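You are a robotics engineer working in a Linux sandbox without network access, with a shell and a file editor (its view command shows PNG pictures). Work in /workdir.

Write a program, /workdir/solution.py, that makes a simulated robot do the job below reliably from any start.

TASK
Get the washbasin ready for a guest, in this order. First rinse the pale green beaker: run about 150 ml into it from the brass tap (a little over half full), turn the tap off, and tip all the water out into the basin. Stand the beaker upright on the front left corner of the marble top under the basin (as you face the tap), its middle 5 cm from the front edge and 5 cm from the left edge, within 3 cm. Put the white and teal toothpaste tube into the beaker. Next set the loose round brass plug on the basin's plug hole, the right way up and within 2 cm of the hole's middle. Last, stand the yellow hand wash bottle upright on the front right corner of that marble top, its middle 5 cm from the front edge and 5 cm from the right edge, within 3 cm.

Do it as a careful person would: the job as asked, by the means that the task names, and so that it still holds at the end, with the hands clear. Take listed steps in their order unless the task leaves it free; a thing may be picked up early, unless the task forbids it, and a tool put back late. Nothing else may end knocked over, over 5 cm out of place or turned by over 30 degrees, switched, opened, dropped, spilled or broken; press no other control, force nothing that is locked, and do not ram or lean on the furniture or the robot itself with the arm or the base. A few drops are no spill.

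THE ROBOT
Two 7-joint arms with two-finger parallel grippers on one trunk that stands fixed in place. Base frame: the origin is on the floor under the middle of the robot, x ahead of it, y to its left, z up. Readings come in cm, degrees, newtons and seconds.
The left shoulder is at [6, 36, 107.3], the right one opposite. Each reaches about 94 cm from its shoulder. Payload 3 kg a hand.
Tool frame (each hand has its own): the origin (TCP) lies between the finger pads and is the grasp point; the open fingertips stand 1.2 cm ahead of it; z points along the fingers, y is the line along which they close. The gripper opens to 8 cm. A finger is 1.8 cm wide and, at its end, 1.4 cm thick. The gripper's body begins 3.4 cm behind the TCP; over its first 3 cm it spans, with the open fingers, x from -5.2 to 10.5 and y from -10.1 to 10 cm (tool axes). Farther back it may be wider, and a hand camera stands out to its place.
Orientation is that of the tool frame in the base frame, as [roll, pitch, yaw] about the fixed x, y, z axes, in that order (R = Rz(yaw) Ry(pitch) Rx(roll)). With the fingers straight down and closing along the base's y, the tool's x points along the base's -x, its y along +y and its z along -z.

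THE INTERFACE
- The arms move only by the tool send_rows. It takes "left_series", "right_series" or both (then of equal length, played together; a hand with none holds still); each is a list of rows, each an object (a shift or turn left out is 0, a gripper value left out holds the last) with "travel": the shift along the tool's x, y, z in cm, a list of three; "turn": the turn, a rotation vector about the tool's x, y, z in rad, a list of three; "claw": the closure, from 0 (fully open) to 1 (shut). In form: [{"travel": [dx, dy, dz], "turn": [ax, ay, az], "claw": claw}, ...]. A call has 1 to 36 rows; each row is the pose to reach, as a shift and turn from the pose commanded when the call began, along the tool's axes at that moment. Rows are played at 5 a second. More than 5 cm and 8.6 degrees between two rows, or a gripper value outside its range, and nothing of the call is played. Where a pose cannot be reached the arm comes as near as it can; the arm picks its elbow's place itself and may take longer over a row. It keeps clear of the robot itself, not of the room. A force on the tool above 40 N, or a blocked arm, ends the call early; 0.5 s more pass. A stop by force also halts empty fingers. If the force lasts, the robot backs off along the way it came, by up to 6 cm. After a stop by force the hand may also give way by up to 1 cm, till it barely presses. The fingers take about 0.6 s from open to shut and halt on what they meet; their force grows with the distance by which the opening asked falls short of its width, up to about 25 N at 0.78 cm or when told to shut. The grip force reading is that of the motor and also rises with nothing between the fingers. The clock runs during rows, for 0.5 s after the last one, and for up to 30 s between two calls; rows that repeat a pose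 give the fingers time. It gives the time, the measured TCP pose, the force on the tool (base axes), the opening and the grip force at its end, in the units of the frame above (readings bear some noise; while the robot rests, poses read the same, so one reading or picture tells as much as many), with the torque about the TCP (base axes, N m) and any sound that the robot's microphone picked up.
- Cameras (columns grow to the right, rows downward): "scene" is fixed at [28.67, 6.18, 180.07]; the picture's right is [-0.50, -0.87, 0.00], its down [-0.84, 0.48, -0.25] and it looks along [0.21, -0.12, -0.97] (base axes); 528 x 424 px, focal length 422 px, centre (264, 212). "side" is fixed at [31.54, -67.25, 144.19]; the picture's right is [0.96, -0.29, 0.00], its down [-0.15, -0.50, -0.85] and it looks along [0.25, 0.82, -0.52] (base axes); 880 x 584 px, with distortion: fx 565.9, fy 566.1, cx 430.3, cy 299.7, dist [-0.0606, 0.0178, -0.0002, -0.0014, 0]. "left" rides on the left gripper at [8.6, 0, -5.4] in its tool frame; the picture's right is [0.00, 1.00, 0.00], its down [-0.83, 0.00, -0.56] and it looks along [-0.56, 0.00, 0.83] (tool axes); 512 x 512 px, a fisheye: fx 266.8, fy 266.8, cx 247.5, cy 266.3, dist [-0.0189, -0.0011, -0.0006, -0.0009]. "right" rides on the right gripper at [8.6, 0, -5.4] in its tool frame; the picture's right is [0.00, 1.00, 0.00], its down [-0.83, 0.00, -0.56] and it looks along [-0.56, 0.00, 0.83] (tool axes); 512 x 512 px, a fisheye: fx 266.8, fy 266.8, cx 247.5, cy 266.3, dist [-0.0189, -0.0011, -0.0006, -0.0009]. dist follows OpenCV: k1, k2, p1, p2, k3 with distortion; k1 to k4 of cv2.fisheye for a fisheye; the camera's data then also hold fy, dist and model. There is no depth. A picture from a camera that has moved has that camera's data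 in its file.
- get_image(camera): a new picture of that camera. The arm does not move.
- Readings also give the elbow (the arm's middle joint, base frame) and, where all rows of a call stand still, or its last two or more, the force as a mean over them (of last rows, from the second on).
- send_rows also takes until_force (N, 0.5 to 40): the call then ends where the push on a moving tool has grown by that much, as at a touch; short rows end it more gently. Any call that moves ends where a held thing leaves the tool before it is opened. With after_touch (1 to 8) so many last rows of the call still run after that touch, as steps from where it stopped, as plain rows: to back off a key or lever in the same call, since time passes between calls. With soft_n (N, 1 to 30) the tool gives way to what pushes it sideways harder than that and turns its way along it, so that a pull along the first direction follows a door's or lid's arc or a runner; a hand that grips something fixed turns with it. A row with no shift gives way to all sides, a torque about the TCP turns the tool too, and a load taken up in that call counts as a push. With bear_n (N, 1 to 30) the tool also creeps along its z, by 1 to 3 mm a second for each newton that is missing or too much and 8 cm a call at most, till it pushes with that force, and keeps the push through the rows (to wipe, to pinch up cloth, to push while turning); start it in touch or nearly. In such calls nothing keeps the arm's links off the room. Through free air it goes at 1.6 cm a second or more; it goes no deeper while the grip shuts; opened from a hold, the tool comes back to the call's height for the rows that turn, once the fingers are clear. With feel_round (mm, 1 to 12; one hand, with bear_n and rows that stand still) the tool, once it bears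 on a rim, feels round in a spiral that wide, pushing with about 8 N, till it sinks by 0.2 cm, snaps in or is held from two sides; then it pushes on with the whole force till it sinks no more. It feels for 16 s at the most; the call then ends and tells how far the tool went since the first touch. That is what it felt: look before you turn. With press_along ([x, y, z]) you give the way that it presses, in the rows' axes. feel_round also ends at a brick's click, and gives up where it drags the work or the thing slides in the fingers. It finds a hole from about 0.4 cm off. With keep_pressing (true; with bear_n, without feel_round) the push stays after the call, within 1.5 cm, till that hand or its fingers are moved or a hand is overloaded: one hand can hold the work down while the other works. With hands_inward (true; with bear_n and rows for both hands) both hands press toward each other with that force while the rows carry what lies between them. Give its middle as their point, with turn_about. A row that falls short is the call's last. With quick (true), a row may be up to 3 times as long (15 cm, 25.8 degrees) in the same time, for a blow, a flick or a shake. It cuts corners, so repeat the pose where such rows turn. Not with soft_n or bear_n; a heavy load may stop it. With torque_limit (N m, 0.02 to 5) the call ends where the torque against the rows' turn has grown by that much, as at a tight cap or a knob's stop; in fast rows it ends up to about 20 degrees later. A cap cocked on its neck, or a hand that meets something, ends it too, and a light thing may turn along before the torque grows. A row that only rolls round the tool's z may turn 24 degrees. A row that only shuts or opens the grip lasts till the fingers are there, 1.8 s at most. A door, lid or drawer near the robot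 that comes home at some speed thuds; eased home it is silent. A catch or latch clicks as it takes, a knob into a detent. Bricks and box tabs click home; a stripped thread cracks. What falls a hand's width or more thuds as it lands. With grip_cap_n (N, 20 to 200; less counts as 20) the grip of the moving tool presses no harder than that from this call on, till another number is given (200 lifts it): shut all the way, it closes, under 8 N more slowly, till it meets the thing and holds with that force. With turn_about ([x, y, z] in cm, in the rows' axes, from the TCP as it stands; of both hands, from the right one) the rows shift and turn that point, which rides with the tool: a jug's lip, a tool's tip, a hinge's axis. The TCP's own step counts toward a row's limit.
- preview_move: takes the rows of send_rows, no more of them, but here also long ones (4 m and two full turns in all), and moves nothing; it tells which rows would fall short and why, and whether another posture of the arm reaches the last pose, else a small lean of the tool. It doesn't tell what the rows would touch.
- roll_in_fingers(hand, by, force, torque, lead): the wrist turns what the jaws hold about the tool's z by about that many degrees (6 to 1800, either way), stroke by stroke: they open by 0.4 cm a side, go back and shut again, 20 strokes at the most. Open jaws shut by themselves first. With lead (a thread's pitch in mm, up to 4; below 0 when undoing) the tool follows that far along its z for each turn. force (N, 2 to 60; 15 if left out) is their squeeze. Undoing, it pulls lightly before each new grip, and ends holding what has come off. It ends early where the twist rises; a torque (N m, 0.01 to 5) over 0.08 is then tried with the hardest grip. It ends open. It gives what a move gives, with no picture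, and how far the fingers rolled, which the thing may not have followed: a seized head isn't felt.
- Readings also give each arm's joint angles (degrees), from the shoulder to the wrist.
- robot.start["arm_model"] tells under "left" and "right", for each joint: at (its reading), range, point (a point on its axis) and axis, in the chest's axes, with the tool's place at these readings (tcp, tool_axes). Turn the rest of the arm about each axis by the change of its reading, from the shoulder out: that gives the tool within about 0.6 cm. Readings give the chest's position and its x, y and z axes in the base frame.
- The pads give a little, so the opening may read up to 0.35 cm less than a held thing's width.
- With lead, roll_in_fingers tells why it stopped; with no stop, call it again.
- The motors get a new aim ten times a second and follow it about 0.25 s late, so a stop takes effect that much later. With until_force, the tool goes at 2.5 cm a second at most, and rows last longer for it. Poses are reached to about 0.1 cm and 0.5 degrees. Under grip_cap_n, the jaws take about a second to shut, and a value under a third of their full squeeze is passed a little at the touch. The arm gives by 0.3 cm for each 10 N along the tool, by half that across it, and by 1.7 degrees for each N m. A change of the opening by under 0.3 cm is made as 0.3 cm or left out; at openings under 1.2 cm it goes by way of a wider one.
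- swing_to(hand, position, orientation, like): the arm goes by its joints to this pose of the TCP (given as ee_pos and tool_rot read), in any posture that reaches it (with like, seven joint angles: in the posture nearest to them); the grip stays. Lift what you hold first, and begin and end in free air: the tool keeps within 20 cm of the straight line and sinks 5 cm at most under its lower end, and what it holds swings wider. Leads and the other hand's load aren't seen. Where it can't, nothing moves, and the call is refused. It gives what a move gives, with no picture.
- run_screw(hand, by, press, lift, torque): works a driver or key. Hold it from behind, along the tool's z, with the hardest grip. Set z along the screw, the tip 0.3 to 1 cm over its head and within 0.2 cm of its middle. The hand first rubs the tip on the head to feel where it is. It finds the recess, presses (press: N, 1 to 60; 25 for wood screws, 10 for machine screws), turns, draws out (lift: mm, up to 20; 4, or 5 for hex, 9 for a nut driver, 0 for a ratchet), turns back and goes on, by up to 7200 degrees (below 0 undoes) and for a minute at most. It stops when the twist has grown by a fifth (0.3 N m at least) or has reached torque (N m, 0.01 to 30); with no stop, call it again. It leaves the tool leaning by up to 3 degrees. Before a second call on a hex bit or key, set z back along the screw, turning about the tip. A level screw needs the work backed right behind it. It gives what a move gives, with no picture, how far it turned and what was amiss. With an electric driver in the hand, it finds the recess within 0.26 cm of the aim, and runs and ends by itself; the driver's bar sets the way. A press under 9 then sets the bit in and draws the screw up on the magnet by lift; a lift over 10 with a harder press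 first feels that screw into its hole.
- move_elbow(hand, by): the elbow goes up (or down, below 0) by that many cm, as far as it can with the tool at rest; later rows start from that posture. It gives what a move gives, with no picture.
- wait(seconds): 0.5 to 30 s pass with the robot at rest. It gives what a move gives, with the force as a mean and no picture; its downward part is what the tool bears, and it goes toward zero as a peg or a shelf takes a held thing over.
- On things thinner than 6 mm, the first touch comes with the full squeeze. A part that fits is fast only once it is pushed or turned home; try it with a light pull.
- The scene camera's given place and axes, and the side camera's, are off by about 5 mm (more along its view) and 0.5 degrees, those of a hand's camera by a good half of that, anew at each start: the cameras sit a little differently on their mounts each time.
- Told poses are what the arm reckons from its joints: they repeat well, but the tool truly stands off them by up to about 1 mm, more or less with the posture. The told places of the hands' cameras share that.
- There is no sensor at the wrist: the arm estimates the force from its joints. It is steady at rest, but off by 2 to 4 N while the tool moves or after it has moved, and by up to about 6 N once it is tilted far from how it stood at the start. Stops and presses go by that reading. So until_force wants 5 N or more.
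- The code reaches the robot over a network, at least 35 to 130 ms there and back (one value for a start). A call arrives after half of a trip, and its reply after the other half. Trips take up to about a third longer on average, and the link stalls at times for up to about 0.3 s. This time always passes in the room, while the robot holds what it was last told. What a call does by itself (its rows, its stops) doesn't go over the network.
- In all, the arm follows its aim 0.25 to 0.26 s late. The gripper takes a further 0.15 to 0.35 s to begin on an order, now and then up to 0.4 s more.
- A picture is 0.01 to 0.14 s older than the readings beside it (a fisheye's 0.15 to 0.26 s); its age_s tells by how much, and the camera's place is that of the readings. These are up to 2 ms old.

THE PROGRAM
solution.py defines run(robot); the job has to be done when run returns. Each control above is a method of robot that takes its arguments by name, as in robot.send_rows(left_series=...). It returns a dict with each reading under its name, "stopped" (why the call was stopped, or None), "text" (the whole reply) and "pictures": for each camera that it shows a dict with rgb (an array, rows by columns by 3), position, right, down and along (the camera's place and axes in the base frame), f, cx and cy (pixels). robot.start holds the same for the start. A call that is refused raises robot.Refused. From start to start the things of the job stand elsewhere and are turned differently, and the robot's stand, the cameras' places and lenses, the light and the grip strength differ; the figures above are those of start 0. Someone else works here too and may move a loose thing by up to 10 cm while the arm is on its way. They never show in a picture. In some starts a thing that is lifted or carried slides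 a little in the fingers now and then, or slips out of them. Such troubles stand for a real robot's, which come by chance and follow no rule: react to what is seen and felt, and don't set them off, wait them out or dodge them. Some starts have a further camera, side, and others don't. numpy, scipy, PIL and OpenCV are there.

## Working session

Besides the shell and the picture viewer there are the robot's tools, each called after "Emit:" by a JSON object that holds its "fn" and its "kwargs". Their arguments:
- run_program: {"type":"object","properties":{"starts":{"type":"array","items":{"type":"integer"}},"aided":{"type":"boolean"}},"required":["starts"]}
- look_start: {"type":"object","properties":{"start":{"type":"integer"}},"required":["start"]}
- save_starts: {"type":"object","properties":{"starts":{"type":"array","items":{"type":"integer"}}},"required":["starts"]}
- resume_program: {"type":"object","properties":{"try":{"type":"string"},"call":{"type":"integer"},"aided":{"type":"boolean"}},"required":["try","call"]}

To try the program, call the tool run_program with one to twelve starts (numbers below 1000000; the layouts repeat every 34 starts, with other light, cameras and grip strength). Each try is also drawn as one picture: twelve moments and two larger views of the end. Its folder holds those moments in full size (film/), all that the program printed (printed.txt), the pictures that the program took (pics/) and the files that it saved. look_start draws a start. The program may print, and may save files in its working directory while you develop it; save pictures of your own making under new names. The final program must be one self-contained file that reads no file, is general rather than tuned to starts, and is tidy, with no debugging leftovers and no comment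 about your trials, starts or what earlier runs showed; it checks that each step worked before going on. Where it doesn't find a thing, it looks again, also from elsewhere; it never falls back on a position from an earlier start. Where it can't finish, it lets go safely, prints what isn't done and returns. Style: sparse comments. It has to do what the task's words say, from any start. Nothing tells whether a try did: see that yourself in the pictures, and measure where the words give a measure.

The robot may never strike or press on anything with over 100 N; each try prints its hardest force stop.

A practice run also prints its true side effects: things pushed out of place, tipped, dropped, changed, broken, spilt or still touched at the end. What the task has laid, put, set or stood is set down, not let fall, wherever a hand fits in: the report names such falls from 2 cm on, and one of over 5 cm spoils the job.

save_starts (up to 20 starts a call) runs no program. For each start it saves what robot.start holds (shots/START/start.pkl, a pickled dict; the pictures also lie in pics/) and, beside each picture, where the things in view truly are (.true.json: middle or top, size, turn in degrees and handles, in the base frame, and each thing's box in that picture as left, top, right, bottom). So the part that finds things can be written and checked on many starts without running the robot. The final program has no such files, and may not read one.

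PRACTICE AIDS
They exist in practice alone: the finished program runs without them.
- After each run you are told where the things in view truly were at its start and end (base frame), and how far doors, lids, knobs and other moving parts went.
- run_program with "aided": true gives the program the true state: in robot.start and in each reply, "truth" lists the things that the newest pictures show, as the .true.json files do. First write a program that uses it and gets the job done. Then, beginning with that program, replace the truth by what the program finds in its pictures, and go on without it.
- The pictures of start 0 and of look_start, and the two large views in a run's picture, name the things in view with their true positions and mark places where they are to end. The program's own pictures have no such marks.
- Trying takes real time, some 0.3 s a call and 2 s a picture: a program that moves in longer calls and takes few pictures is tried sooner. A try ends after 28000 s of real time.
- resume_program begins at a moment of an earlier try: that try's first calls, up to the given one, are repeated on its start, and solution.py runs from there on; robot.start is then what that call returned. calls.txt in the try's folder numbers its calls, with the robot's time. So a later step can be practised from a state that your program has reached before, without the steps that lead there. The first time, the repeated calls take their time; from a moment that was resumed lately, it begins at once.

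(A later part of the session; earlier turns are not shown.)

```bash
cd /workdir && cat src/b_arm.py
```

```text
JOINT_WEIGHTS = np.array([1.5, 1.5, 1.2, 1.2, 0.7, 0.7, 0.5])
LEAST_LEAN = np.radians(-52)  # of the upper arm; farther back, swing_to may pick other postures


class Trouble(Exception):
    """A step went wrong and has to be looked at and tried again."""


class Halted(Trouble):
    """A motion ended before its goal."""


class Refusal(Halted):
    """The robot refused a call."""


@dataclass
class Path:
    """Tool poses joined by straight lines, with what the hand holds (in its frame) or goes to take."""
    poses: list
    gap: float = 8.0
    load: Thing = None
    target: str = None
    cost: float = 0.0
    hold: Thing = None
    beside: list = None  # plans of the other arm, one of which has to stay possible at the path's end

    def samples(self, start):
        P, R = [start[0][None]], [start[1][None]]
        for (p0, R0), (p1, R1) in zip([start] + self.poses, self.poses):
            turn = rotvec(R0.T @ R1)
            n = int(max(np.linalg.norm(p1 - p0) / 1.5, np.degrees(np.linalg.norm(turn)) / 4)) + 1
            t = np.arange(1, n + 1)[:, None] / n
            P.append(p0 + t * (p1 - p0))
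            R.append(R0 @ Rotation.from_rotvec(t * turn).as_matrix())
        return np.concatenate(P), np.concatenate(R)


@dataclass
class Plan:
    first: np.ndarray
    last: np.ndarray
    paths: list
    cost: float


def shortfall(value, least, ample):
    """Cost of a margin: none when it is ample, infinite below the least."""
    lack = np.maximum(ample - value, 0) / (ample - least)
    return np.where(lack > 1, np.inf, lack ** 2 + lack ** 8)


class Arm:
    """One arm: its readings, its collision-checked plans and its motions, in the vanity frame."""

    def __init__(self, name, world):
        self.name, self.world = name, world
        start = world.robot.start
        self.kin = Kinematics(start['arm_model'][name], np.array(start['chest position']))
        self.other = None
        self.hold = self.rest = None
        self.shunned, self.trail = [], []

    def read(self, key):
        return self.world.readings[f'{self.name}_{key}']

    @property
    def q(self):
        return np.radians(self.read('joint angles'))

    @property
    def gap(self):
        return self.read('finger_gap')

    @property
    def base_pose(self):
        return np.array(self.read('ee_pos')), Rotation.from_euler('xyz', self.read('tool_rot'), degrees=True).as_matrix()

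    @property
    def pose(self):
        p, R = self.base_pose
        return self.world.from_base(p), self.world.axes.T @ R

    def hand(self, p, R, gap):
        s = hand_spheres(self.kin.side, gap)
        return p[..., None, :] + apply(R[..., None, :, :], s[:, :3]), s[:, 3]

    def body(self, q):
        """A few spheres around the whole arm, in the base frame."""
        links, radii = self.kin.links(q)
        p, R = self.kin.pose(q)
        ends = p[..., None, :] + apply(R[..., None, :, :], np.array([[0, 0, -3], [0, -7, -7], [0, 7, -7], [8, 0, -6], [0, 0, -13]]))
        foot = self.kin.shoulder - np.outer([0, 11, 22], Z) + 0 * links[..., :3, :]
        return np.concatenate([links, ends, foot], -2), np.r_[radii, 6, 5, 5, 3, 6, 9, 9, 9]

    def limb(self, q):
        """Closer spheres around the arm from the elbow outward."""
        links, radii = self.kin.links(q)
        hand, hand_radii = self.hand(*self.kin.pose(q), 8)
        return np.concatenate([links[..., 2:, :], hand[..., 8::2, :]], -2), np.r_[radii[2:], hand_radii[8::2]]

    def crowding(self, q, plans):
        """What the cheapest of some plans of the other arm costs while this one stands in postures q."""
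        (C, r), (D, s) = self.body(q), self.other.limb(np.array([(plan.first, plan.last) for plan in plans]))
        gaps = cdist(C.reshape(-1, 3), D.reshape(-1, 3)).reshape(len(q), len(r), len(plans), 2, len(s)) - s
        gaps = (gaps.min((3, 4)) - r[:, None]).min(1)
        return (3 * shortfall(gaps, 1.3, 8) + [plan.cost - plans[0].cost for plan in plans]).min(1)

    def robot_margin(self, q):
        """Clearance of the forearm and hand from the rest of the robot."""
        (links, radii), (C, r) = self.kin.links(q), self.limb(q)
        d = np.minimum(box_distance(C, (-22, -51, 0), (17.5, 51, 74)), segment_distance(C, (-16, 0, 74), (-16, 0, 160)) - 9)
        for centre, radius in zip(*self.other.body(self.other.q)):
            d = np.minimum(d, segment_distance(C, centre, centre) - radius)
        far, far_radii = C[..., 8:, :], r[8:]
        own = segment_distance(far, self.kin.shoulder, self.kin.shoulder - 30 * Z) - 8
        for i in range(2):
            own = np.minimum(own, np.linalg.norm(far - links[..., i:i + 1, :], axis=-1) - radii[i])
        return np.minimum((d - r).min(-1), (own - far_radii).min(-1))

    def link_margin(self, q):
        links, radii = self.kin.links(q)
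        return (self.world.distance(self.world.from_base(links), self.hold and self.hold.name) - radii).min(-1)

    def margin(self, q):
        p, R = self.kin.pose(q)
        hand, radii = self.hand(p, R, self.gap)
        in_room = np.minimum((self.world.distance(self.world.from_base(hand)) - radii).min(-1), self.link_margin(q))
        return np.minimum(in_room, self.robot_margin(q))

    def path_cost(self, path, P, R):
        hand, radii = self.hand(P, R, path.gap)
        touched = path.target, path.load and path.load.name
        above = top_distance(hand) - radii
        around = self.world.distance(hand, *touched, top=False) - radii
        cost = path.cost + 3 * shortfall(around.min(), 0.2, 2.5) + 2 * shortfall(above.min(), 0.2, 1.5)
        if path.load:
            skin = P[:, None] + apply(R[:, None], path.load.skin())
            free = self.world.distance(skin, *touched, top=False).min(1)
            cost += 2 * shortfall(free.min() - min(free[0], free[-1], 1.0), -0.35, 0)
        return float(cost)

    def course_cost(self, Q):
        Q = Q[:, ::-2]
        slack = np.degrees(self.kin.slack(Q)).min(1)
        elbow = self.kin.links(Q)[0][..., 3:5, 2].mean(-1).min(1) - self.kin.shoulder[2]
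        return (4 * shortfall(slack, 1, 22) + 4 * shortfall(np.degrees(Q[..., 3]).min(1), 29, 55)
                + 4 * shortfall(self.link_margin(Q).min(1), 0.3, 6) + 4 * shortfall(self.robot_margin(Q).min(1), 1, 8)
                + shortfall(elbow, -10, 22) + 0.1 * np.abs(np.diff(Q, axis=1)).max(2, initial=0).sum(1))

    def plan(self, stages, anywhere=False):
        best = self.plans(stages, anywhere)[0]
        best.paths = best.paths[-len(stages):]
        return best

    def plans(self, stages, anywhere=False):
        """Beam search through stages, each of which offers paths that go on from the one before.

        With anywhere, the first path may begin in any posture that reaches its first pose.
        """
        beam = [Plan(self.q, self.q, [Path([self.pose], hold=self.hold)], 0.0)]
        for stage in stages:
            offers = []
            for before in {id(plan.paths[-1]): plan.paths[-1] for plan in beam}.values():
                plans = [plan for plan in beam if plan.paths[-1] is before]
                for path in stage(before):
                    P, R = path.samples(path.poses[0] if anywhere else before.poses[-1])
                    cost = self.path_cost(path, P, R)
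                    if np.isfinite(cost):
                        offers.append((plans[0].cost + cost, cost, path, P, R, plans))
            grown = []
            for _, cost, path, P, R, plans in sorted(offers, key=lambda offer: offer[0]):
                P, R = self.world.to_base(P), self.world.axes @ R
                if anywhere:
                    plans = [Plan(q, q, [], np.abs(q - self.q) @ JOINT_WEIGHTS / 6 + 6 * max(0, LEAST_LEAN - q[1]))
                             for q in self.good_postures(P[0], R[0])]
                if plans:
                    Q, sound = self.kin.trace(np.array([plan.last for plan in plans]), P[None], R[None])
                    costs = np.where(sound, cost + self.course_cost(Q), np.inf) + [plan.cost for plan in plans]
                    if path.beside:
                        costs += self.crowding(Q[:, -1], path.beside)
                    grown += [Plan(plans[i].first, Q[i, -1], plans[i].paths + [path], costs[i])
                              for i in np.argsort(costs)[:6] if np.isfinite(costs[i])]
                if len({id(plan.paths[-1]) for plan in grown}) >= (40 if anywhere else 16):
                    break
            beam, anywhere = sorted(grown, key=lambda plan: plan.cost)[:40], False
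            if not beam:
                raise Trouble(f'the {self.name} arm finds no free way')
        return beam

    def good_postures(self, p, R):
        Q = self.kin.postures(p, R)
        if not len(Q):
            return []
        costs = self.course_cost(Q[:, None])
        kept = []
        for i in np.argsort(costs)[:np.isfinite(costs).sum()]:
            if len(kept) < 14 and all(np.abs(Q[i] - q).max() > 0.2 for q in kept + self.shunned):
                kept.append(Q[i])
        return kept

    def route(self, goal):
        """Postures from here to a goal with free straight joint lines between them (two random trees)."""
        ends, rng = np.array([self.q, goal]), np.random.default_rng(0)
        end_margins = self.margin(ends)
        low, high = self.kin.limits[:, 0] + 0.15, self.kin.limits[:, 1] - 0.15
        low[1] = LEAST_LEAN

        def span(a, b):
            return np.linalg.norm((a - b) * JOINT_WEIGHTS, axis=-1)

        def advance(a, b):
            line = np.linspace(a, b, int(span(a, b) / 0.04) + 2)
            away = np.abs(line[:, None] - ends).max(-1)
            blocked = self.margin(line) < np.minimum((end_margins - 0.4 + 3 * away).min(1), ample)
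            return line[max(0, np.argmax(blocked) - 3)] if blocked.any() else b

        def grow(tree, aim):
            chain = tree[np.argmin(span(np.array([chain[-1] for chain in tree]), aim))]
            tree.append(chain + [advance(chain[-1], aim)])
            return tree[-1]

        def shortened_backward(chain):
            nodes = [a + t * (b - a) for a, b in zip(chain, chain[1:]) for t in (0, 0.3, 0.6)]
            chain = chain[-1:]
            while nodes:
                k = next((k for k, q in enumerate(nodes[:-1]) if advance(q, chain[-1]) is chain[-1]), len(nodes) - 1)
                chain, nodes = chain + [nodes[k]], nodes[:k]
            return chain

        known = [goal] + self.trail[::-1]
        for ample, tries in ((4.0, 200), (2.5, 1500)):
            trees = [[ends[0]]], [[ends[1]]]
            for i in range(tries):
                aim = np.clip(ends[0] + rng.uniform() * (goal - ends[0]) + rng.normal(size=7) * rng.uniform(0.1, 1), low, high)
                one = grow(trees[i % 2], known[i // 2] if i < 2 * len(known) else aim)
                two = grow(trees[1 - i % 2], one[-1])
                if two[-1] is one[-1]:
                    chain = two + one[-2::-1] if i % 2 else one + two[-2::-1]
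                    for _ in range(4 if i else 2):
                        chain = shortened_backward(chain)
                    return chain
        self.shunned.append(goal)
        raise Trouble(f'the {self.name} arm finds no free route')

    def travel(self, goal):
        """Go to a posture through free air, routing anew wherever the robot picks another posture on the way."""
        for _ in range(4):
            nodes = self.trail = self.route(goal)
            if all(self.swing(a, b) for a, b in zip(nodes, nodes[1:])):
                return
            if np.abs(self.kin.pose(goal)[0] - self.kin.pose(self.q)[0]).max() < 0.5:
                return
        self.shunned.append(goal)
        raise Halted(f'the {self.name} arm does not reach its posture')

    def swing(self, a, b):
        """Follow a straight joint line in hops so short that the robot adds no detour of its own."""
        P = self.kin.pose(np.linspace(a, b, 20))[0]
        hops = int(max(np.abs(b - a).max() / 0.6, np.linalg.norm(np.diff(P, axis=0), axis=1).sum() / 20)) + 1
        return all(self.hop(q) for q in np.linspace(a, b, hops + 1)[1:])

    def hop(self, q, splits=2):
        if np.abs(q - self.q).max() < 0.01:
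            return True
        p, R = self.kin.pose(q)
        try:
            stopped = self.world.call('swing_to', hand=self.name, position=p.tolist(), like=np.degrees(q).tolist(),
                                      orientation=Rotation.from_matrix(R).as_euler('xyz', degrees=True).tolist())['stopped']
        except Refusal:
            if splits:
                return self.hop((q + self.q) / 2, splits - 1) and self.hop(q, splits - 1)
            stopped = self.move(self.world.from_base(p), self.world.axes.T @ R)
        if stopped:
            raise Halted(f'the {self.name} arm stopped: {stopped}')
        astray = self.q - q
        astray[[0, 2]] = astray[0] + astray[2] * np.cos(q[1]), astray[2] * np.sin(q[1])
        return np.abs(astray).max() < 0.2

    def withdraw(self):
        """Draw the hand out of a tight place along the straight line that stays clearest."""
        p, R = self.pose
        outward = unit(p * [1, 1, 0])
        ways = unit([up * Z - back * R[:, 2] + out * outward
                     for up in (0, 1) for back in (0, 1) for out in (-0.5, 0, 0.5) if up or back])
        P = self.world.to_base(p + np.arange(1, 11)[:, None] * ways[:, None])
        Q, sound = self.kin.trace(np.tile(self.q, (len(ways), 1)), P, np.tile(self.world.axes @ R, (1, 10, 1, 1)))
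        clear = np.minimum(self.margin(Q), 5).sum(1) - 100 * (~sound | (self.kin.slack(Q).min(1) < 0))
        self.move(p + 10 * ways[np.argmax(clear)], R, speed=2.5, until_force=12)

    def rows(self, rows, **options):
        return self.world.call('send_rows', **{f'{self.name}_series': rows}, **options)

    def move(self, p, R, speed=12.0, spin=25.0, start=None, **options):
        """Move the tool straight to a pose, easing in and out; returns why it stopped early, if it did."""
        p0, R0 = start or self.pose
        shift, turn = R0.T @ (p - p0), rotvec(R0.T @ R)
        count = int(5 * max(np.linalg.norm(shift) / speed, np.degrees(np.linalg.norm(turn)) / spin)) + 1
        if count > 33:
            halfway = p0 + R0 @ shift / 2, R0 @ Rotation.from_rotvec(turn / 2).as_matrix()
            return self.move(*halfway, speed, spin, start, **options) or self.move(p, R, speed, spin, **options)
        pace = np.convolve(np.ones(count), np.ones(1 if 'until_force' in options else 3))
        steps = np.cumsum(pace) / pace.sum()
        stopped = self.rows([{'travel': (t * shift).tolist(), 'turn': (t * turn).tolist()} for t in steps], **options)['stopped']
        if not stopped and np.linalg.norm(self.pose[0] - p) > 1.2:
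            return 'fell short'
        return stopped

    def follow(self, poses, **options):
        for p, R in poses:
            if np.linalg.norm(p - self.pose[0]) < 0.15 and np.abs(R - self.pose[1]).max() < 0.01:
                continue
            stopped = self.move(p, R, **options)
            if stopped:
                raise Halted(f'the {self.name} arm stopped: {stopped}')

    def open(self, gap):
        if abs(self.gap - gap) > 0.3:
            self.rows([{'claw': 1 - gap / 8}] * 2)

    def shut(self, width, force=200):
        """Close the fingers on a thing of a known width, meeting it slowly."""
        gaps = np.arange(self.gap - 0.45, width - 0.4, -0.45)
        self.rows([{'claw': 1 - gap / 8} for gap in gaps] + [{'claw': 1}] * 3, grip_cap_n=force)
```

```bash
cd /workdir && cat src/c_world.py src/d_task.py
```

```text
class World:
    """The link to the robot, the vanity's place in the base frame and the loose things' last known poses."""

    def __init__(self, robot):
        self.robot, self.readings = robot, dict(robot.start)
        self.origin, self.axes = np.zeros(3), np.eye(3)
        self.things = {}

    def call(self, control, **arguments):
        try:
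            reply = getattr(self.robot, control)(**arguments)
        except self.robot.Refused as refusal:
            raise Refusal(f'{control} was refused: {refusal}') from refusal
        self.readings.update(reply)
        return reply

    def from_base(self, P):
        return (P - self.origin) @ self.axes

    def to_base(self, P):
        return self.origin + P @ self.axes.T

    def distance(self, P, *touched, top=True):
        d = [room_distance(P)] + [thing.distance(P) for name, thing in self.things.items() if name not in touched]
        if len(self.things) < len(SHAPES):
            d.append(box_distance(P, (FRONT_X, RIGHT_Y, TOP_Z), (WALL_X, LEFT_Y, TOP_Z + 17.5)))
        if top:
            d.append(top_distance(P))
        if 'lever' not in touched:
            d.append(lever_distance(P))
        return np.min(d, axis=0)


BEAKER_GOAL = np.array([FRONT_X + 5, LEFT_Y - 5, TOP_Z])
BOTTLE_GOAL = np.array([FRONT_X + 5, RIGHT_Y + 5, TOP_Z])
PLUG_GOAL = np.array([0, 0, HOLE_Z])
BEAKER_FLOOR = 0.5
CARRY_Z = RIM_Z + 2.5
SKIM = 1.5
OPENING = {'beaker': 8.0, 'tube': 4.5, 'plug': 4.5, 'bottle': 5.5}
HELD_GAP = {'beaker': (6.4, 7.5), 'tube': (0.15, 2.2), 'plug': (0.8, 2.4), 'bottle': (1.8, 3.0)}

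# Grips on upright things: the fingers' tilt from straight down, their height on the thing, a cost.
POURING_GRIPS = [(82, 5.5, 0), (72, 7.3, 1.5), (57, 7.6, 3), (50, 7.6, 3)]
GRIPS = {
    'beaker': [(0, 6.3, 0), (10, 6.7, 0), (20, 7.1, 0.5), (30, 7.4, 1), (40, 7.6, 1.5)],
    'tube': [(0, 13.7, 0), (12, 14.1, 0.3), (24, 14.5, 1)],
    'plug': [(20, 2.9, 0), (27, 2.95, 0), (34, 2.95, 0), (41, 2.95, 0)],
    'bottle': [(0, 15.9, 0), (15, 16.0, 0), (30, 16.2, 0.5), (42, 16.4, 1)],
}

# A stage takes the path before it and yields the paths that could follow; Arm.plan picks among them.


def pointing(R):
    """The level direction toward which the fingers lean."""
    return unit(flat(R[:, 2]) - 0.01 * flat(R[:, 0]))


def holding(hold, foot, R):
    """The tool pose with axes R that brings a held thing's foot to a place."""
    return foot - R @ hold.p, R


def vantages(target, used):
    """Stage: poses whose camera sees a place past the basin, from a direction not used yet."""
    def stage(_):
        for head in range(0, 360, 30):
            for tilt, roll in ((0, 0), (20, 0), (10, 180), (35, 180), (50, 180)):
                R = tool_axes(head, tilt, roll)
                back = R @ unit([0.25, 0, -1])
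                sight = target + np.outer(np.arange(2, 25), back)
                hidden = np.maximum(0, 2.5 - basin_distance(sight).min())
                cost = 2 * hidden + abs(back[2] - 0.85) * 6 + sum(8 * (back @ other > 0.9) for other in used)
                yield Path([(target + 35 * back - R @ CAMERA_MOUNT, R)], cost=cost)
    return stage


def grasps(thing, grips):
    """Stage: from a pose with a good view of an upright thing to the pose that grips it."""
    if thing.name == 'tube':
        heads = [(bearing(thing.R[:, 0]) + a + b, abs(b) / 15) for a in (0, 180) for b in (0, -15, 15)]
    else:
        heads = [(bearing(-thing.p) + a, 0) for a in range(-180, 180, 15)]

    def stage(_):
        for head, awry in heads:
            for tilt, height, cost in grips:
                R, ahead = tool_axes(head, tilt, 180 * (tilt > 65)), heading(head)
                p = thing.at(height)
                way = [p - 10 * R[:, 2], p - 4 * R[:, 2]]
                if tilt > 65 or thing.name == 'beaker' and tilt > 25:
                    p = p - ahead * min(tilt / 100, 0.6)
                    way = [p - 11 * ahead + 6 * Z, p - 5.5 * ahead + 1.5 * Z]
                yield Path([(w, R) for w in way + [p]], OPENING[thing.name], None, thing.name, cost + awry, thing.seen_from(p, R))
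    return stage


def carried(before, poses, cost=0.0, target=None):
    return Path(poses, np.mean(HELD_GAP[before.hold.name]), before.hold, target, cost, before.hold)


def turns(before, most=90):
    """Tool axes that keep the held thing upright, each with its turn about the vertical."""
    R = before.poses[-1][1]
    axis = R @ before.hold.R[:, 2]
    upright = rot(np.cross(axis, Z), np.arccos(np.clip(axis[2], -1, 1))) @ R
    return [(angle, rotd(Z, angle) @ upright) for angle in np.arange(-most, most + 1, 15)]


def corner(thing):
    """The roomiest place of the marble top on a thing's side, from which it can rise past the rim."""
    return unit([FRONT_X, LEFT_Y if thing.p[1] > 0 else RIGHT_Y, 0]) * (RIM_R + 1.2 + thing.radius) + TOP_Z * Z


def skims(before, goal):
    """Ways to carry the held thing low over the top and around the basin to above a goal, with their costs."""
    p, R0 = before.poses[-1]
    thing = before.hold.carried_to(p, R0)
    span, least = wrap(bearing(goal) - bearing(thing.p)), RIM_R + 1.0 + thing.radius
    for angle, R in turns(before, 90 if abs(span) > 8 else 30):
        poses = [(p + max(0, TOP_Z + SKIM - thing.p[2]) * Z, R0)]
        for t in np.linspace(0, 1, int(abs(span) / 15) + 2)[1:]:
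            at = flat(thing.p + t * (goal - thing.p))
            at = unit(at) * max(np.linalg.norm(at), least) + (TOP_Z + SKIM) * Z
            poses.append(holding(before.hold, at, rotd(Z, angle * (t - 1)) @ R))
        yield poses, abs(angle) / 90


def raising(before):
    """Stage: raise the held thing above the rim, if possible where the top lies under it on all sides."""
    p, R = before.poses[-1]
    thing = before.hold.carried_to(p, R)
    reach, rise = np.hypot(*thing.p[:2]), max(0, CARRY_Z - thing.p[2]) * Z
    if reach < RIM_R or thing.p[2] > RIM_Z:
        yield carried(before, [(p + rise, R)])
        return
    outward = unit(flat(thing.p)) * np.clip(RIM_R + 1.2 + thing.radius - reach, 0, 3.5)
    yield carried(before, [(p + 0.8 * Z + 0.3 * outward, R), (p + SKIM * Z + outward, R), (p + rise + outward, R)], 5)
    for poses, cost in skims(before, corner(thing)):
        yield carried(before, poses + [(poses[-1][0] + (CARRY_Z - TOP_Z - SKIM) * Z, poses[-1][1])], cost)


def along_top(goal):
    """Stage: carry a thing low over the top and stand it at a goal."""
    def stage(before):
        for poses, cost in skims(before, goal):
            yield carried(before, poses + [holding(before.hold, goal, poses[-1][1])], cost)
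    return stage


def over_basin(goal, into=None):
    """Stage: carry a raised thing over the basin and lower it at a goal."""
    def stage(before):
        foot = before.hold.carried_to(*before.poses[-1]).p
        middle = flat(foot + goal) / 2
        middle *= min(1, 9 / np.linalg.norm(middle))
        above = flat(goal) if into else unit(flat(goal)) * max(np.hypot(*goal[:2]), RIM_R + 1.2 + before.hold.radius)
        for angle, R in turns(before, 120):
            poses = [holding(before.hold, middle + CARRY_Z * Z, rotd(Z, -angle / 2) @ R),
                     holding(before.hold, above + CARRY_Z * Z, R),
                     holding(before.hold, flat(goal) + (goal[2] + (11 if into else 3)) * Z, R), holding(before.hold, goal, R)]
            yield carried(before, poses, abs(angle) / 90, into)
    return stage


def onto_hole(before):
    """Stage: bring the raised plug to the plug hole, the hand no more tilted than the bowl allows."""
    for angle, upright in turns(before):
        ahead, tilt = pointing(upright), np.degrees(np.arccos(min(1, -upright[2, 2])))
        for lean in {0, min(0, 25 - tilt), np.clip(22 - tilt, -15, 15)}:
            R = rotd(upright[:, 1], -lean) @ upright
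            goal = PLUG_GOAL + 2.2 * np.sin(np.radians(abs(lean))) * Z
            feet = [CARRY_Z * Z - 6 * ahead, goal + 4 * Z - ahead, goal + 2.5 * Z, goal]
            yield carried(before, [holding(before.hold, f, R) for f in feet], abs(angle) / 90 + abs(lean) / 10)


def under_tap(lever_plans):
    """Stage: hold the raised beaker under the outlet, leaving room for the hand at the lever."""
    def stage(before):
        for angle, R in turns(before, 135):
            ahead = pointing(R)
            if -10 <= bearing(ahead) <= 80:
                at = flat(OUTLET) - 0.6 * ahead
                for fall in (3, 6):
                    feet = [at - 7 * ahead + CARRY_Z * Z, at + (OUTLET[2] - fall - before.hold.height) * Z]
                    path = carried(before, [holding(before.hold, f, R) for f in feet], abs(bearing(ahead) - 45) / 45)
                    path.beside = lever_plans
                    yield path
    return stage


def tipping(before):
    """Stage: tip the beaker sideways about its lip over the middle of the bowl, and right it again."""
    for angle, R in turns(before, 45)[::2]:
        ahead = pointing(R)
        for side in (-70, 70):
            way = rotd(Z, side) @ ahead
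            lip = before.hold.at(before.hold.height) + 3.5 * R.T @ way
            for height in (98, 102, 106):
                poses = []
                for tip in (0, 30, 55, 75, 95, 118):
                    tipped = rotd(np.cross(Z, way), tip) @ R
                    poses.append((np.array([-4, -1, height]) + way * 1.5 - 2 * ahead - tipped @ lip, tipped))
                yield carried(before, poses + poses[-2::-1], abs(angle) / 60 + (height - 98) / 4)


def letting_go(before):
    """Stage: draw the open hand back from what it has set down."""
    p, R = before.poses[-1]
    name = before.hold.name
    backs = [-5.5 * R[:, 2]] if name != 'beaker' else [6 * unit(Z - pointing(R)), 6 * Z]
    for back in backs:
        yield Path([(p + back, R), (p + 2 * back, R)], OPENING[name], target=name)


def on_lever(angle, p, R):
    turn = rotd(Y, angle)
    return LEVER_PIVOT + turn @ (p - LEVER_PIVOT), turn @ R


def lever_grasps(_):
    """Stage: pinch the lever's end from the left and pull it."""
    p = LEVER_PIVOT - 6.7 * Z
    for head in (-20, -28, -36):
        for tilt in (68, 75, 82):
            R = tool_axes(head, tilt)
            poses = [(p - 8 * R[:, 2], R), (p - 3 * R[:, 2], R), (p, R), on_lever(16, p, R)]
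            yield Path(poses, 3.5, target='lever')
```

```bash
cd /workdir && cat src/e_job.py
```

```text
WATER_ML = 150
ML_PER_N = 1000 / 9.81
EASY_PLAN = 10
SIGHTS = [(-5, -20.5, 80), (-16, 10, 80), (-8, 19.5, 80), (9, -20.5, 80), (0, 0, 84), (-19.5, 0, 80), (9, 19.5, 80)]


class Job:
    def __init__(self, robot):
        self.world = World(robot)
        self.left, self.right = Arm('left', self.world), Arm('right', self.world)
        self.left.other, self.right.other = self.right, self.left
        self.eyes = Eyes(self.world, self.left, self.right)
        self.things = self.world.things
        self.water = 0.0
        self.rinsed = False
        self.lever_plans = None

    def park(self, arm):
        """Fold an arm away from the washbasin and from the other arm."""
        if arm.rest is None:
            postures = np.radians([(a, b, 0, d, 0, 95, 0) for a in range(-120, 121, 15) for b in (-35, -50) for d in (130, 145, 158)])
            spots = arm.body(postures)[0]
            apart = np.linalg.norm(self.world.from_base(spots)[..., :2] - (-10, 0), axis=-1).min(1)
            aside = (spots[..., 1] * np.sign(arm.kin.shoulder[1])).min(1)
            arm.rest = postures[np.argmin(2 * shortfall(arm.margin(postures), 2, 10) - np.minimum(apart, 48) / 6
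                                          - np.minimum(aside, 25) / 8 + np.abs(postures - arm.q)[:, :2].sum(1) / 2)]
        if np.abs(arm.rest - arm.q).max() > 0.3:
            arm.travel(arm.rest)

    def choose(self, stages, arms, easy=EASY_PLAN):
        """The first arm that has an easy plan, else the one with the best; the other arm is parked."""
        offers = []
        for arm in arms:
            self.park(arm.other)
            try:
                offers.append((arm, arm.plan(stages, anywhere=True)))
            except Trouble:
                continue
            if offers[-1][1].cost < easy:
                break
        if not offers:
            raise Trouble('no arm finds a free way')
        return min(offers, key=lambda offer: offer[1].cost)

    def look_at(self, place, arms, used):
        arm, plan = self.choose([vantages(np.array(place, float), used)], arms)
        arm.travel(plan.first)
        used.append(arm.pose[1] @ unit([0.25, 0, -1]))
        return self.eyes.snap(arm.name)

    def survey(self):
        """Find the washbasin, then measure it and the hands' cameras from closer by."""
        self.eyes.locate()
        self.park(self.left)
        self.park(self.right)
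        views, used = self.eyes.overview(), []
        for place, arm in zip(SIGHTS, (self.right, self.right, self.left)):
            views.append(self.look_at(place, [arm, arm.other], used))
        self.eyes.calibrate(views)
        self.eyes.search(views)

    def find_missing(self):
        """Look from one place after another until every loose thing is found."""
        views, used = [], []
        for place in SIGHTS * 2:
            if len(self.things) == len(SHAPES):
                return
            arms = [self.right, self.left] if place[1] < 15 else [self.left, self.right]
            views = views[-3:] + [self.look_at(place, arms, used)] + self.eyes.overview()[:1]
            self.eyes.search(views)
        if len(self.things) < len(SHAPES):
            raise Trouble('not found: ' + ', '.join(set(SHAPES) - set(self.things)))

    def pick(self, name, grips, stages, arms):
        """Take a thing, looking at it again from close by before the fingers go in."""
        for arm in arms:
            if arm.hold and arm.hold.name == name:
                return arm
        for _ in range(3):
            thing = self.things[name]
            arm, plan = self.choose([grasps(thing, grips)] + stages, arms)
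            arm.open(OPENING[name])
            arm.travel(plan.first)
            seen = self.eyes.confirm(arm, name)
            if offset(seen, thing) < 1.0:
                break
        else:
            raise Trouble(f'the {name} does not stay in its place')
        path = plan.paths[0]
        view, near, grip = path.poses = [(p + seen.at(path.hold.height) - thing.at(path.hold.height), R) for p, R in path.poses]
        try:
            arm.plan([lambda _: [path]] + stages)
        except Trouble:
            arm.shunned.append(plan.first)
            raise
        arm.follow([near], speed=6)
        if offset(self.eyes.confirm(arm, name), seen) > 0.7:
            arm.follow([view], speed=6)
            raise Trouble(f'the {name} has been moved')
        arm.follow([grip], speed=2.5, until_force=7)
        arm.shut(HELD_GAP[name][1])
        arm.hold = seen.seen_from(*arm.pose)
        self.check_grip(arm)
        self.eyes.in_hand(arm)
        return arm

    def check_grip(self, arm):
        name = arm.hold.name
        if not HELD_GAP[name][0] < arm.gap < HELD_GAP[name][1]:
            arm.hold = None
            self.things.pop(name, None)
            raise Trouble(f'the {name} is not in the fingers')

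    def carry(self, arm, stages, count):
        """Play the first stages of a plan, checking the grip and planning anew after each."""
        for i in range(count):
            arm.follow(arm.plan(stages[i:]).paths[0].poses, speed=4 if stages[i] is raising else 7)
            self.check_grip(arm)
            self.eyes.in_hand(arm)

    def set_down(self, arm, stage):
        """Carry the held thing to where a stage ends, lower it until it stands and let go."""
        name = arm.hold.name
        path, away = arm.plan([stage, letting_go]).paths
        arm.follow(path.poses[:-1], speed=5)
        self.check_grip(arm)
        self.eyes.in_hand(arm)
        p, R = path.poses[-1]
        last, height = np.inf, arm.pose[0][2] - p[2]
        while height > 0.15 and last - height > 0.25:
            goal, speed = (1.5, 2.5) if height > 2.2 else (-0.3, 1.0)
            arm.move(p + goal * Z, R, speed=speed, until_force=6)
            self.check_grip(arm)
            last, height = height, arm.pose[0][2] - p[2]
        if height > 2.5:
            arm.move(arm.pose[0] + 3 * Z, R, speed=4)
            raise Trouble(f'the {name} met something on its way down')
        shift = arm.pose[0] - p
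        self.things[name] = path.hold.carried_to(p, R)
        arm.open(OPENING[name])
        arm.hold = None
        arm.follow([(away.poses[0][0] + shift, R)], speed=4)
        arm.follow([(away.poses[1][0] + shift, R)])
        self.eyes.confirm(arm, name)

    def weigh(self, seconds=0.5):
        """The time and the load on the beaker's hand, in ml of water above an unknown offset."""
        reply = self.world.call('wait', seconds=seconds)
        return reply['time_s'] - seconds / 2, -reply['right_mean force'][2] * ML_PER_N

    def flow(self, weights):
        return theilslopes(*np.array(weights).T[::-1])[0]

    def fill(self):
        """Pull the lever, time the flow by the beaker's gain in weight and shut the tap again."""
        arm = self.left
        plan = arm.plan([lever_grasps], anywhere=True)
        arm.open(3.5)
        arm.travel(plan.first)
        shift = self.eyes.lever(arm)
        view, near, grip = [(p + shift, R) for p, R in plan.paths[0].poses[:3]]

        def lever_at(angle):
            p, R = on_lever(angle, grip[0] - shift, grip[1])
            return p + shift, R

        arm.follow([near], speed=8)
        arm.follow([grip], speed=2.5, until_force=7)
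        arm.shut(1.2, force=20)
        if not 0.7 < arm.gap < 1.6:
            raise Trouble('the lever is not in the fingers')
        self.check_grip(self.right)
        try:
            arm.move(*lever_at(11), speed=3, start=grip)
            began = self.world.readings['time_s']
            weights = [self.weigh() for _ in range(3)]
            while True:
                rate = self.flow(weights)
                left = began + (WATER_ML - self.water) / max(rate, 1e-3) - 1.5 - self.world.readings['time_s']
                if left < 1.7 or rate < 3 or self.right.gap < HELD_GAP['beaker'][0]:
                    break
                weights.append(self.weigh())
            time.sleep(np.clip(left, 0, 1.7) * (rate >= 3))
        finally:
            arm.move(*lever_at(-4.5), speed=3, start=lever_at(11))
        self.water += max(rate, 0) * (self.world.readings['time_s'] - began - 0.3)
        print('FILLED %.1f %.0f' % (rate, self.water))
        if self.flow([self.weigh() for _ in range(4)]) > 3:
            arm.move(*lever_at(-9), speed=2, until_force=20)
        arm.move(*lever_at(-1.5), start=lever_at(-4.5))
        arm.open(3.5)
        arm.follow([near, view], speed=6)
        self.park(arm)
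        if self.water < 0.85 * WATER_ML:
            raise Trouble('too little water ran into the beaker')

    def pour(self, stages):
        arm = self.right
        poses = arm.plan(stages).paths[0].poses
        arm.follow(poses[:2], speed=5, spin=20)
        arm.follow(poses[2:6], speed=4, spin=10)
        self.weigh(3)
        self.check_grip(arm)
        self.water, self.rinsed = 0.0, True
        arm.follow(poses[6:], speed=7)
        self.eyes.in_hand(arm)

    def pouring_cost(self, place, stages):
        beaker = self.things['beaker']
        self.things['beaker'] = Thing('beaker', place)
        try:
            return self.choose([grasps(self.things['beaker'], POURING_GRIPS)] + stages, [self.right])[1].cost
        except Trouble:
            return np.inf
        finally:
            self.things['beaker'] = beaker

    def rinse(self):
        """The right hand holds the beaker; where it can hardly get at it, the beaker is first moved forward."""
        arm, beaker = self.right, self.things['beaker']
        if not arm.hold:
            self.park(arm)
            self.lever_plans = self.left.plans([lever_grasps], anywhere=True)
        stages = [raising, under_tap(self.lever_plans), tipping, over_basin(BEAKER_GOAL), letting_go]
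        cost = 0 if arm.hold else self.pouring_cost(beaker.p, stages)
        if cost > 14:
            places = [rotd(Z, angle) @ corner(beaker) for angle in (0, 7)]
            costs = [self.pouring_cost(place, stages) + 2 * i for i, place in enumerate(places)]
            if min(costs) < cost - 4:
                self.move_along_top('beaker', places[np.argmin(costs)], [self.left, self.right])
        self.pick('beaker', POURING_GRIPS, stages, [arm])
        if self.water < 0.85 * WATER_ML:
            self.carry(arm, stages, 2)
            self.fill()
        self.pour(stages[2:])

    def move_along_top(self, name, goal, arms):
        stage = along_top(goal)
        self.set_down(self.pick(name, GRIPS[name], [stage, letting_go], arms), stage)

    def move_over_rim(self, name, stage):
        stages = [raising, stage, letting_go]
        arm = self.pick(name, GRIPS[name], stages, [self.right, self.left])
        self.carry(arm, stages, 1)
        self.set_down(arm, stage)

    def stand_beaker(self):
        if self.right.hold:
            self.set_down(self.right, over_basin(BEAKER_GOAL))
        else:
            self.move_along_top('beaker', BEAKER_GOAL, [self.left, self.right])

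    def put_tube(self):
        self.move_over_rim('tube', over_basin(self.things['beaker'].at(BEAKER_FLOOR), 'beaker'))

    def set_plug(self):
        self.move_over_rim('plug', onto_hole)

    def stand_bottle(self):
        self.move_along_top('bottle', BOTTLE_GOAL, [self.right, self.left])

    def stands(self, name, goal, within, lean=8):
        thing = self.things.get(name)
        held = any(arm.hold and arm.hold.name == name for arm in (self.left, self.right))
        return bool(thing) and not held and thing.lean < lean and np.linalg.norm(thing.p - goal) < within

    def steps_left(self):
        beaker = self.things.get('beaker')
        steps = [('rinse the beaker', self.rinse, self.rinsed),
                 ('stand the beaker on the front left corner', self.stand_beaker, self.stands('beaker', BEAKER_GOAL, 2)),
                 ('put the tube into the beaker', self.put_tube, beaker and self.stands('tube', beaker.p, 3, 35)),
                 ('set the plug on the plug hole', self.set_plug, self.stands('plug', PLUG_GOAL, 1.4, 20)),
                 ('stand the bottle on the front right corner', self.stand_bottle, self.stands('bottle', BOTTLE_GOAL, 2))]
        return [(words, action) for words, action, done in steps if not done]

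    def recover(self):
        """After a trouble: notice what has left the fingers and bring empty hands into free air."""
        for arm in (self.left, self.right):
            try:
                if arm.hold:
                    self.check_grip(arm)
            except Trouble as trouble:
                print(trouble)
            if not arm.hold and arm.margin(arm.q) < 2:
                self.eyes.snap(arm.name)
                arm.open(max(arm.gap, 4.5))
                arm.withdraw()
                self.eyes.snap(arm.name)

    def run(self):
        self.survey()
        troubles = 0
        while troubles < 4:
            try:
                self.find_missing()
                steps = self.steps_left()
                if not steps:
                    break
                steps[0][1]()
            except Trouble as trouble:
                print('Trouble:', trouble)
                troubles += 1
                self.recover()
        for arm in (self.left, self.right):
            self.park(arm)
        self.eyes.overview()
        for words, _ in self.steps_left():
            print('Not done:', words)


def offset(a, b):
    return max(np.linalg.norm(a.at(h) - b.at(h)) for h in (0, a.height))


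def run(robot):
    Job(robot).run()
```

```bash
cd /workdir && cat build.sh && cat src/a_model.py
```

```text
#!/bin/bash
# build.sh aided|debug|final
cd /workdir/src
case $1 in
aided) cat a_model.py b_arm.py c_world.py x_aided.py d_task.py e_job.py x_debug.py;;
debug) cat a_model.py b_arm.py c_world.py c_eyes.py d_task.py e_job.py x_debug.py;;
final) cat a_model.py b_arm.py c_world.py c_eyes.py d_task.py e_job.py;;
esac > ${2:-/workdir/solution.py}
import time
from dataclasses import dataclass, field

import cv2
import numpy as np
from scipy import ndimage
from scipy.optimize import least_squares
from scipy.spatial.distance import cdist
from scipy.spatial.transform import Rotation
from scipy.stats import theilslopes

# Lengths are in cm. The work is planned in the vanity frame: origin on the floor under the
# plug hole, x toward the wall with the tap, y to the left as one faces the tap, z up.
TOP_Z = 76.6
FRONT_X, WALL_X = -21.2, 19.6
RIGHT_Y, LEFT_Y = -23.85, 22.85
RIM_R, RIM_Z = 17.8, 91.2
HOLE_Z = 78.7
OUTLET = np.array([2.7, -1.6, 105.3])
SPOUT = np.array([[19.6, -1.6, 112.2], [7.7, -1.6, 112.2], [5.2, -1.6, 111.5],
                  [3.4, -1.6, 109.7], [2.7, -1.6, 107.2], [2.7, -1.6, 106.2]])
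LEVER_PIVOT = np.array([15.6, 7.9, 111.4])
BASIN_PROFILE = np.array([[0, 76.6], [12.5, 76.6], [15.5, 78.2], [16.9, 80.8], [17.35, 84], [17.8, 91.2],
                          [16.6, 91.2], [16.2, 85], [14.8, 82], [12, 80.2], [8, 79.3], [3.4, 78.7], [0, 78.7]])
CAMERA_MOUNT = np.array([8.6, 0, -5.4])
X, Y, Z = np.eye(3)


def unit(v):
    v = np.asarray(v, float)
    return v / (np.linalg.norm(v, axis=-1, keepdims=True) + 1e-12)


def rot(axis, angle):
    x, y, z = unit(axis)
    k = np.array([[0, -z, y], [z, 0, -x], [-y, x, 0]])
    angle = np.asarray(angle, float)[..., None, None]
    return np.eye(3) + np.sin(angle) * k + (1 - np.cos(angle)) * (k @ k)


def rotd(axis, degrees):
    return rot(axis, np.radians(degrees))


def apply(R, v):
    return np.einsum('...ij,...j->...i', R, v)


def rotvec(R):
    return Rotation.from_matrix(R).as_rotvec()


def flat(v):
    return v * [1, 1, 0]


def heading(degrees):
    return rotd(Z, degrees) @ X


def bearing(v):
    return np.degrees(np.arctan2(v[1], v[0]))


def wrap(degrees):
    return (degrees + 180) % 360 - 180


def tool_axes(head, tilt, roll=0):
    """Fingers tilted from straight down toward a heading; unrolled, the camera is underneath."""
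    return rotd(Z, head) @ rotd(Y, 180 - tilt) @ rotd(Z, roll)


def segment_distance(P, a, b):
    a, b = np.asarray(a, float), np.asarray(b, float)
    t = np.clip((P - a) @ (b - a) / ((b - a) @ (b - a) + 1e-12), 0, 1)
    d = P - a - t[..., None] * (b - a)
    return np.sqrt(np.einsum('...i,...i', d, d))


def box_distance(P, lo, hi):
    x, y, z = (np.maximum(lo[i] - P[..., i], P[..., i] - hi[i]) for i in range(3))
    outside = np.sqrt(np.maximum(x, 0) ** 2 + np.maximum(y, 0) ** 2 + np.maximum(z, 0) ** 2)
    return outside + np.minimum(np.maximum(np.maximum(x, y), z), 0)


def basin_field():
    outline = np.vstack([BASIN_PROFILE[:-1], BASIN_PROFILE[-2:0:-1] * [-1, 1]])
    solid = np.zeros((700, 800), np.uint8)
    cv2.fillPoly(solid, [np.round((outline - [0, 55]) * 10).astype(np.int32)], 1)
    return (ndimage.distance_transform_edt(1 - solid) - ndimage.distance_transform_edt(solid)) / 10


BASIN_FIELD = basin_field()


def basin_distance(P):
    at = [(P[..., 2] - 55) * 10, np.hypot(P[..., 0], P[..., 1]) * 10]
    return ndimage.map_coordinates(BASIN_FIELD, at, order=1, mode='nearest')


def top_distance(P):
    return box_distance(P, (FRONT_X, RIGHT_Y, 20), (WALL_X, LEFT_Y, TOP_Z))


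def spout_distance(P):
    return np.min([segment_distance(P, a, b) for a, b in zip(SPOUT, SPOUT[1:])], axis=0) - 1.2


def lever_distance(P):
    return segment_distance(P, LEVER_PIVOT, LEVER_PIVOT - 7.5 * Z) - 0.6


def room_distance(P):
    """Distance from points to the fixed furniture, without the marble top and the tap's lever."""
    d = [WALL_X - P[..., 0], 95 - P[..., 1], basin_distance(P), spout_distance(P),
         box_distance(P, (12.5, -25, 127), (30, 23, 220)),  # mirror
         box_distance(P, (18, -200, 122.5), (30, 200, 126.5)),  # ledge
         box_distance(P, (9, -80, 40), (30, -37, 83.5)),  # towel rail
         box_distance(P, (-42, -200, 0), (30, -78, 105)),  # next cabinet
         segment_distance(P, (1, 73.5, 0), (1, 73.5, 116)) - 15,  # vase with twigs
         segment_distance(P, (16, 7.9, 112.2), (22, 7.9, 112.2)) - 2.8]  # knob
    return np.min(d, axis=0)


def hand_spheres(side, gap):
    """Spheres (x, y, z, radius) that cover a gripper, in its tool frame."""
    s = [(0, f * (gap / 2 + y), z, r) for f in (-1, 1)
         for y, z, r in ((0.7, 0.45, 0.85), (0.8, -0.7, 0.95), (1.4, -1.9, 1.05), (1.6, -3, 1.05))]
    s += [(0, y, -5.3, 2.0) for y in np.linspace(-8.3, 8.3, 9)]
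    s += [(0, y, -8.0, 2.9) for y in np.linspace(-7.3, 7.3, 7)]
    s += [(-3.7, 0, -7.2, 1.9), (-3.7, 0, -9.2, 1.9)]
    s += [(9.1, 0, -6.4, 2.0), (6.5, 0, -7.6, 1.2), (4.3, 0, -8.5, 1.2)]
    s += [(x, -side * y, -12.3, 2.2) for x in (-1.5, 1.5) for y in (4.5, 7.5)]
    s += [(0, 0, -13, 4.6)]
    return np.array(s, float)


# Rings (height, half width, half thickness) that outline each loose thing.
SHAPES = {
    'beaker': [(0, 3.25, 3.25), (0.5, 3.5, 3.5), (8.8, 3.55, 3.55)],
    'tube': [(0, 1.65, 1.65), (2.5, 1.8, 1.8), (16.5, 2.8, 0.1)],
    'plug': [(0, 2.2, 2.2), (0.8, 2.7, 2.7), (1.2, 2.7, 2.7), (3.0, 0.9, 0.9)],
    'bottle': [(0, 2.3, 2.3), (0.4, 2.4, 2.4), (13, 2.4, 2.4), (17.1, 1.25, 1.25)],
}


@dataclass
class Thing:
    """A loose thing: the middle of its foot and its axes."""
    name: str
    p: np.ndarray
    R: np.ndarray = field(default_factory=lambda: np.eye(3))

    @property
    def height(self):
        return SHAPES[self.name][-1][0]

    @property
    def radius(self):
        return max(ring[1] for ring in SHAPES[self.name])

    @property
    def lean(self):
        return np.degrees(np.arccos(np.clip(self.R[2, 2], -1, 1)))

    def at(self, height):
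        return self.p + height * self.R[:, 2]

    def skin(self, around=10, pitch=2.0):
        z, a, b = np.array(SHAPES[self.name]).T
        levels = np.union1d(z, np.arange(pitch, z[-1], pitch))[:, None]
        t = np.linspace(0, 2 * np.pi, around, endpoint=False)
        rings = np.stack([np.interp(levels, z, a) * np.cos(t), np.interp(levels, z, b) * np.sin(t), levels + 0 * t], -1)
        return self.p + rings.reshape(-1, 3) @ self.R.T

    def distance(self, P):
        z, a, _ = np.array(SHAPES[self.name]).T
        local = (P - self.p) @ self.R
        beside = np.hypot(local[..., 0], local[..., 1]) - np.interp(local[..., 2], z, a)
        beyond = np.maximum(-local[..., 2], local[..., 2] - z[-1])
        return np.hypot(np.maximum(beside, 0), np.maximum(beyond, 0)) + np.minimum(np.maximum(beside, beyond), 0)

    def seen_from(self, p, R):
        return Thing(self.name, (self.p - p) @ R, R.T @ self.R)

    def carried_to(self, p, R):
        return Thing(self.name, p + R @ self.p, R @ self.R)


class Kinematics:
    """Forward and closed-form inverse kinematics of one arm, in the robot's base frame."""

    # link, x, y, z, radius: from the shoulder, with the right arm stretched upward
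    LINK_SPHERES = np.array([
        (1, 0, 0, 8, 8), (1, 0, 0, 16, 6.5), (2, 2, 0, 24, 7), (2, 8.25, -5, 31.6, 7), (3, 8.25, 5, 31.6, 7),
        (3, 2, 0, 39, 7), (4, 0, 0, 46, 6.2), (4, 0, 2, 53, 6.2), (4, 0, 7, 59, 4.6), (4, 0, 8.5, 64, 4.2),
        (4, 0, 7, 70, 6), (5, 0, 0, 70, 5.5), (5, -5, 0, 69, 5), (5, -8.8, 0, 66, 4.8), (5, -8.8, 0, 72, 5)])

    def __init__(self, model, chest):
        self.limits = np.radians(model['range'])
        self.axis, self.point = unit(model['axis']), np.array(model['point']) + chest
        R, t = self.frames(-np.radians(model['at']))
        self.axis, self.point = np.round(apply(R, self.axis)), apply(R, self.point) + t
        self.tcp = R[6] @ (np.array(model['tcp']) + chest) + t[6]
        self.side = self.axis[0, 2]
        self.shoulder = self.point[0]

    def frames(self, q):
        R, t, Rs, ts = np.eye(3), np.zeros(3), [], []
        for i in range(7):
            turn = rot(self.axis[i], q[..., i])
            t = t + apply(R, self.point[i] - turn @ self.point[i])
            R = R @ turn
            Rs.append(R)
            ts.append(t)
        return np.stack(Rs, -3), np.stack(ts, -2)

    def pose(self, q):
        R, t = self.frames(q)
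        return R[..., 6, :, :] @ self.tcp + t[..., 6, :], R[..., 6, :, :]

    def links(self, q):
        R, t = self.frames(q)
        s = self.LINK_SPHERES
        link = s[:, 0].astype(int)
        return apply(R[..., link, :, :], s[:, 1:4] * [1, self.side, 1] + self.shoulder) + t[..., link, :], s[:, 4]

    def slack(self, q):
        return np.minimum(q - self.limits[:, 0], self.limits[:, 1] - q).min(-1)

    def trace(self, q, P, R):
        """Joint angles with which the controller follows paths (path, step, ...) from postures q."""
        course, sound = [], np.ones(len(q), bool)
        for i in range(P.shape[1]):
            before = q
            for _ in range(2):
                F, t = self.frames(q)
                axis, p = apply(F, self.axis), F[:, 6] @ self.tcp + t[:, 6]
                J = np.concatenate([np.cross(axis, p[:, None] - apply(F, self.point) - t) / 100, axis], -1)
                miss = np.concatenate([(P[:, i] - p) / 100, np.cross(F[:, 6], R[:, i], axis=1).sum(2) / 2], -1)
                q = q + (J @ np.linalg.solve(J.transpose(0, 2, 1) @ J + 1e-5 * np.eye(6), miss[..., None]))[..., 0]
            sound &= (np.abs(miss).max(1) < 0.01) & (np.abs(q - before).max(1) < 0.3)
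            course.append(q)
        return np.stack(course, 1), sound

    def postures(self, p, R, step=3.0):
        """Joint angles that reach a pose, sampled over the last joint."""
        upper, fore = self.point[3] - self.shoulder, self.point[4] - self.point[3]
        q7 = np.arange(*self.limits[6], np.radians(step))
        R6 = R @ rot(self.axis[6], -q7)
        offset = self.tcp - self.point[4]
        wrist = p - R[:, 2] * offset[2] - R6[:, :, 0] * offset[0] - self.shoulder
        lu, lf = np.linalg.norm(upper), np.linalg.norm(fore)
        found = []
        with np.errstate(invalid='ignore'):
            q4 = (np.arctan2(upper[0], upper[2]) - np.arctan2(fore[0], fore[2])
                  + np.arccos(((wrist ** 2).sum(1) - lu ** 2 - lf ** 2) / (2 * lu * lf)))
            u = -apply(rot(Y, -q4), upper) - fore
            v = -apply(R6.transpose(0, 2, 1), wrist)
            for flip in (1, -1):
                q6 = flip * np.arccos(u[:, 2] / np.hypot(v[:, 0], v[:, 2])) - np.arctan2(v[:, 0], v[:, 2])
                m = apply(rot(Y, q6), v)
                q5 = np.arctan2(u[:, 1], u[:, 0]) - np.arctan2(m[:, 1], m[:, 0])
                R3 = R6 @ rot(Y, -q6) @ rot(Z, -q5) @ rot(Y, -q4)
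                for lean in (1, -1):
                    q1 = np.arctan2(lean * R3[:, 1, 2], lean * R3[:, 0, 2])
                    q3 = np.arctan2(lean * R3[:, 2, 1], -lean * R3[:, 2, 0])
                    q2 = lean * np.arccos(R3[:, 2, 2])
                    found.append(np.stack([self.side * q1, q2, self.side * q3, q4, self.side * q5, q6, q7], 1))
            q = np.concatenate(found)
            q = (q - self.limits[:, 0]) % (2 * np.pi) + self.limits[:, 0]
            return q[self.slack(q) > 0]
```

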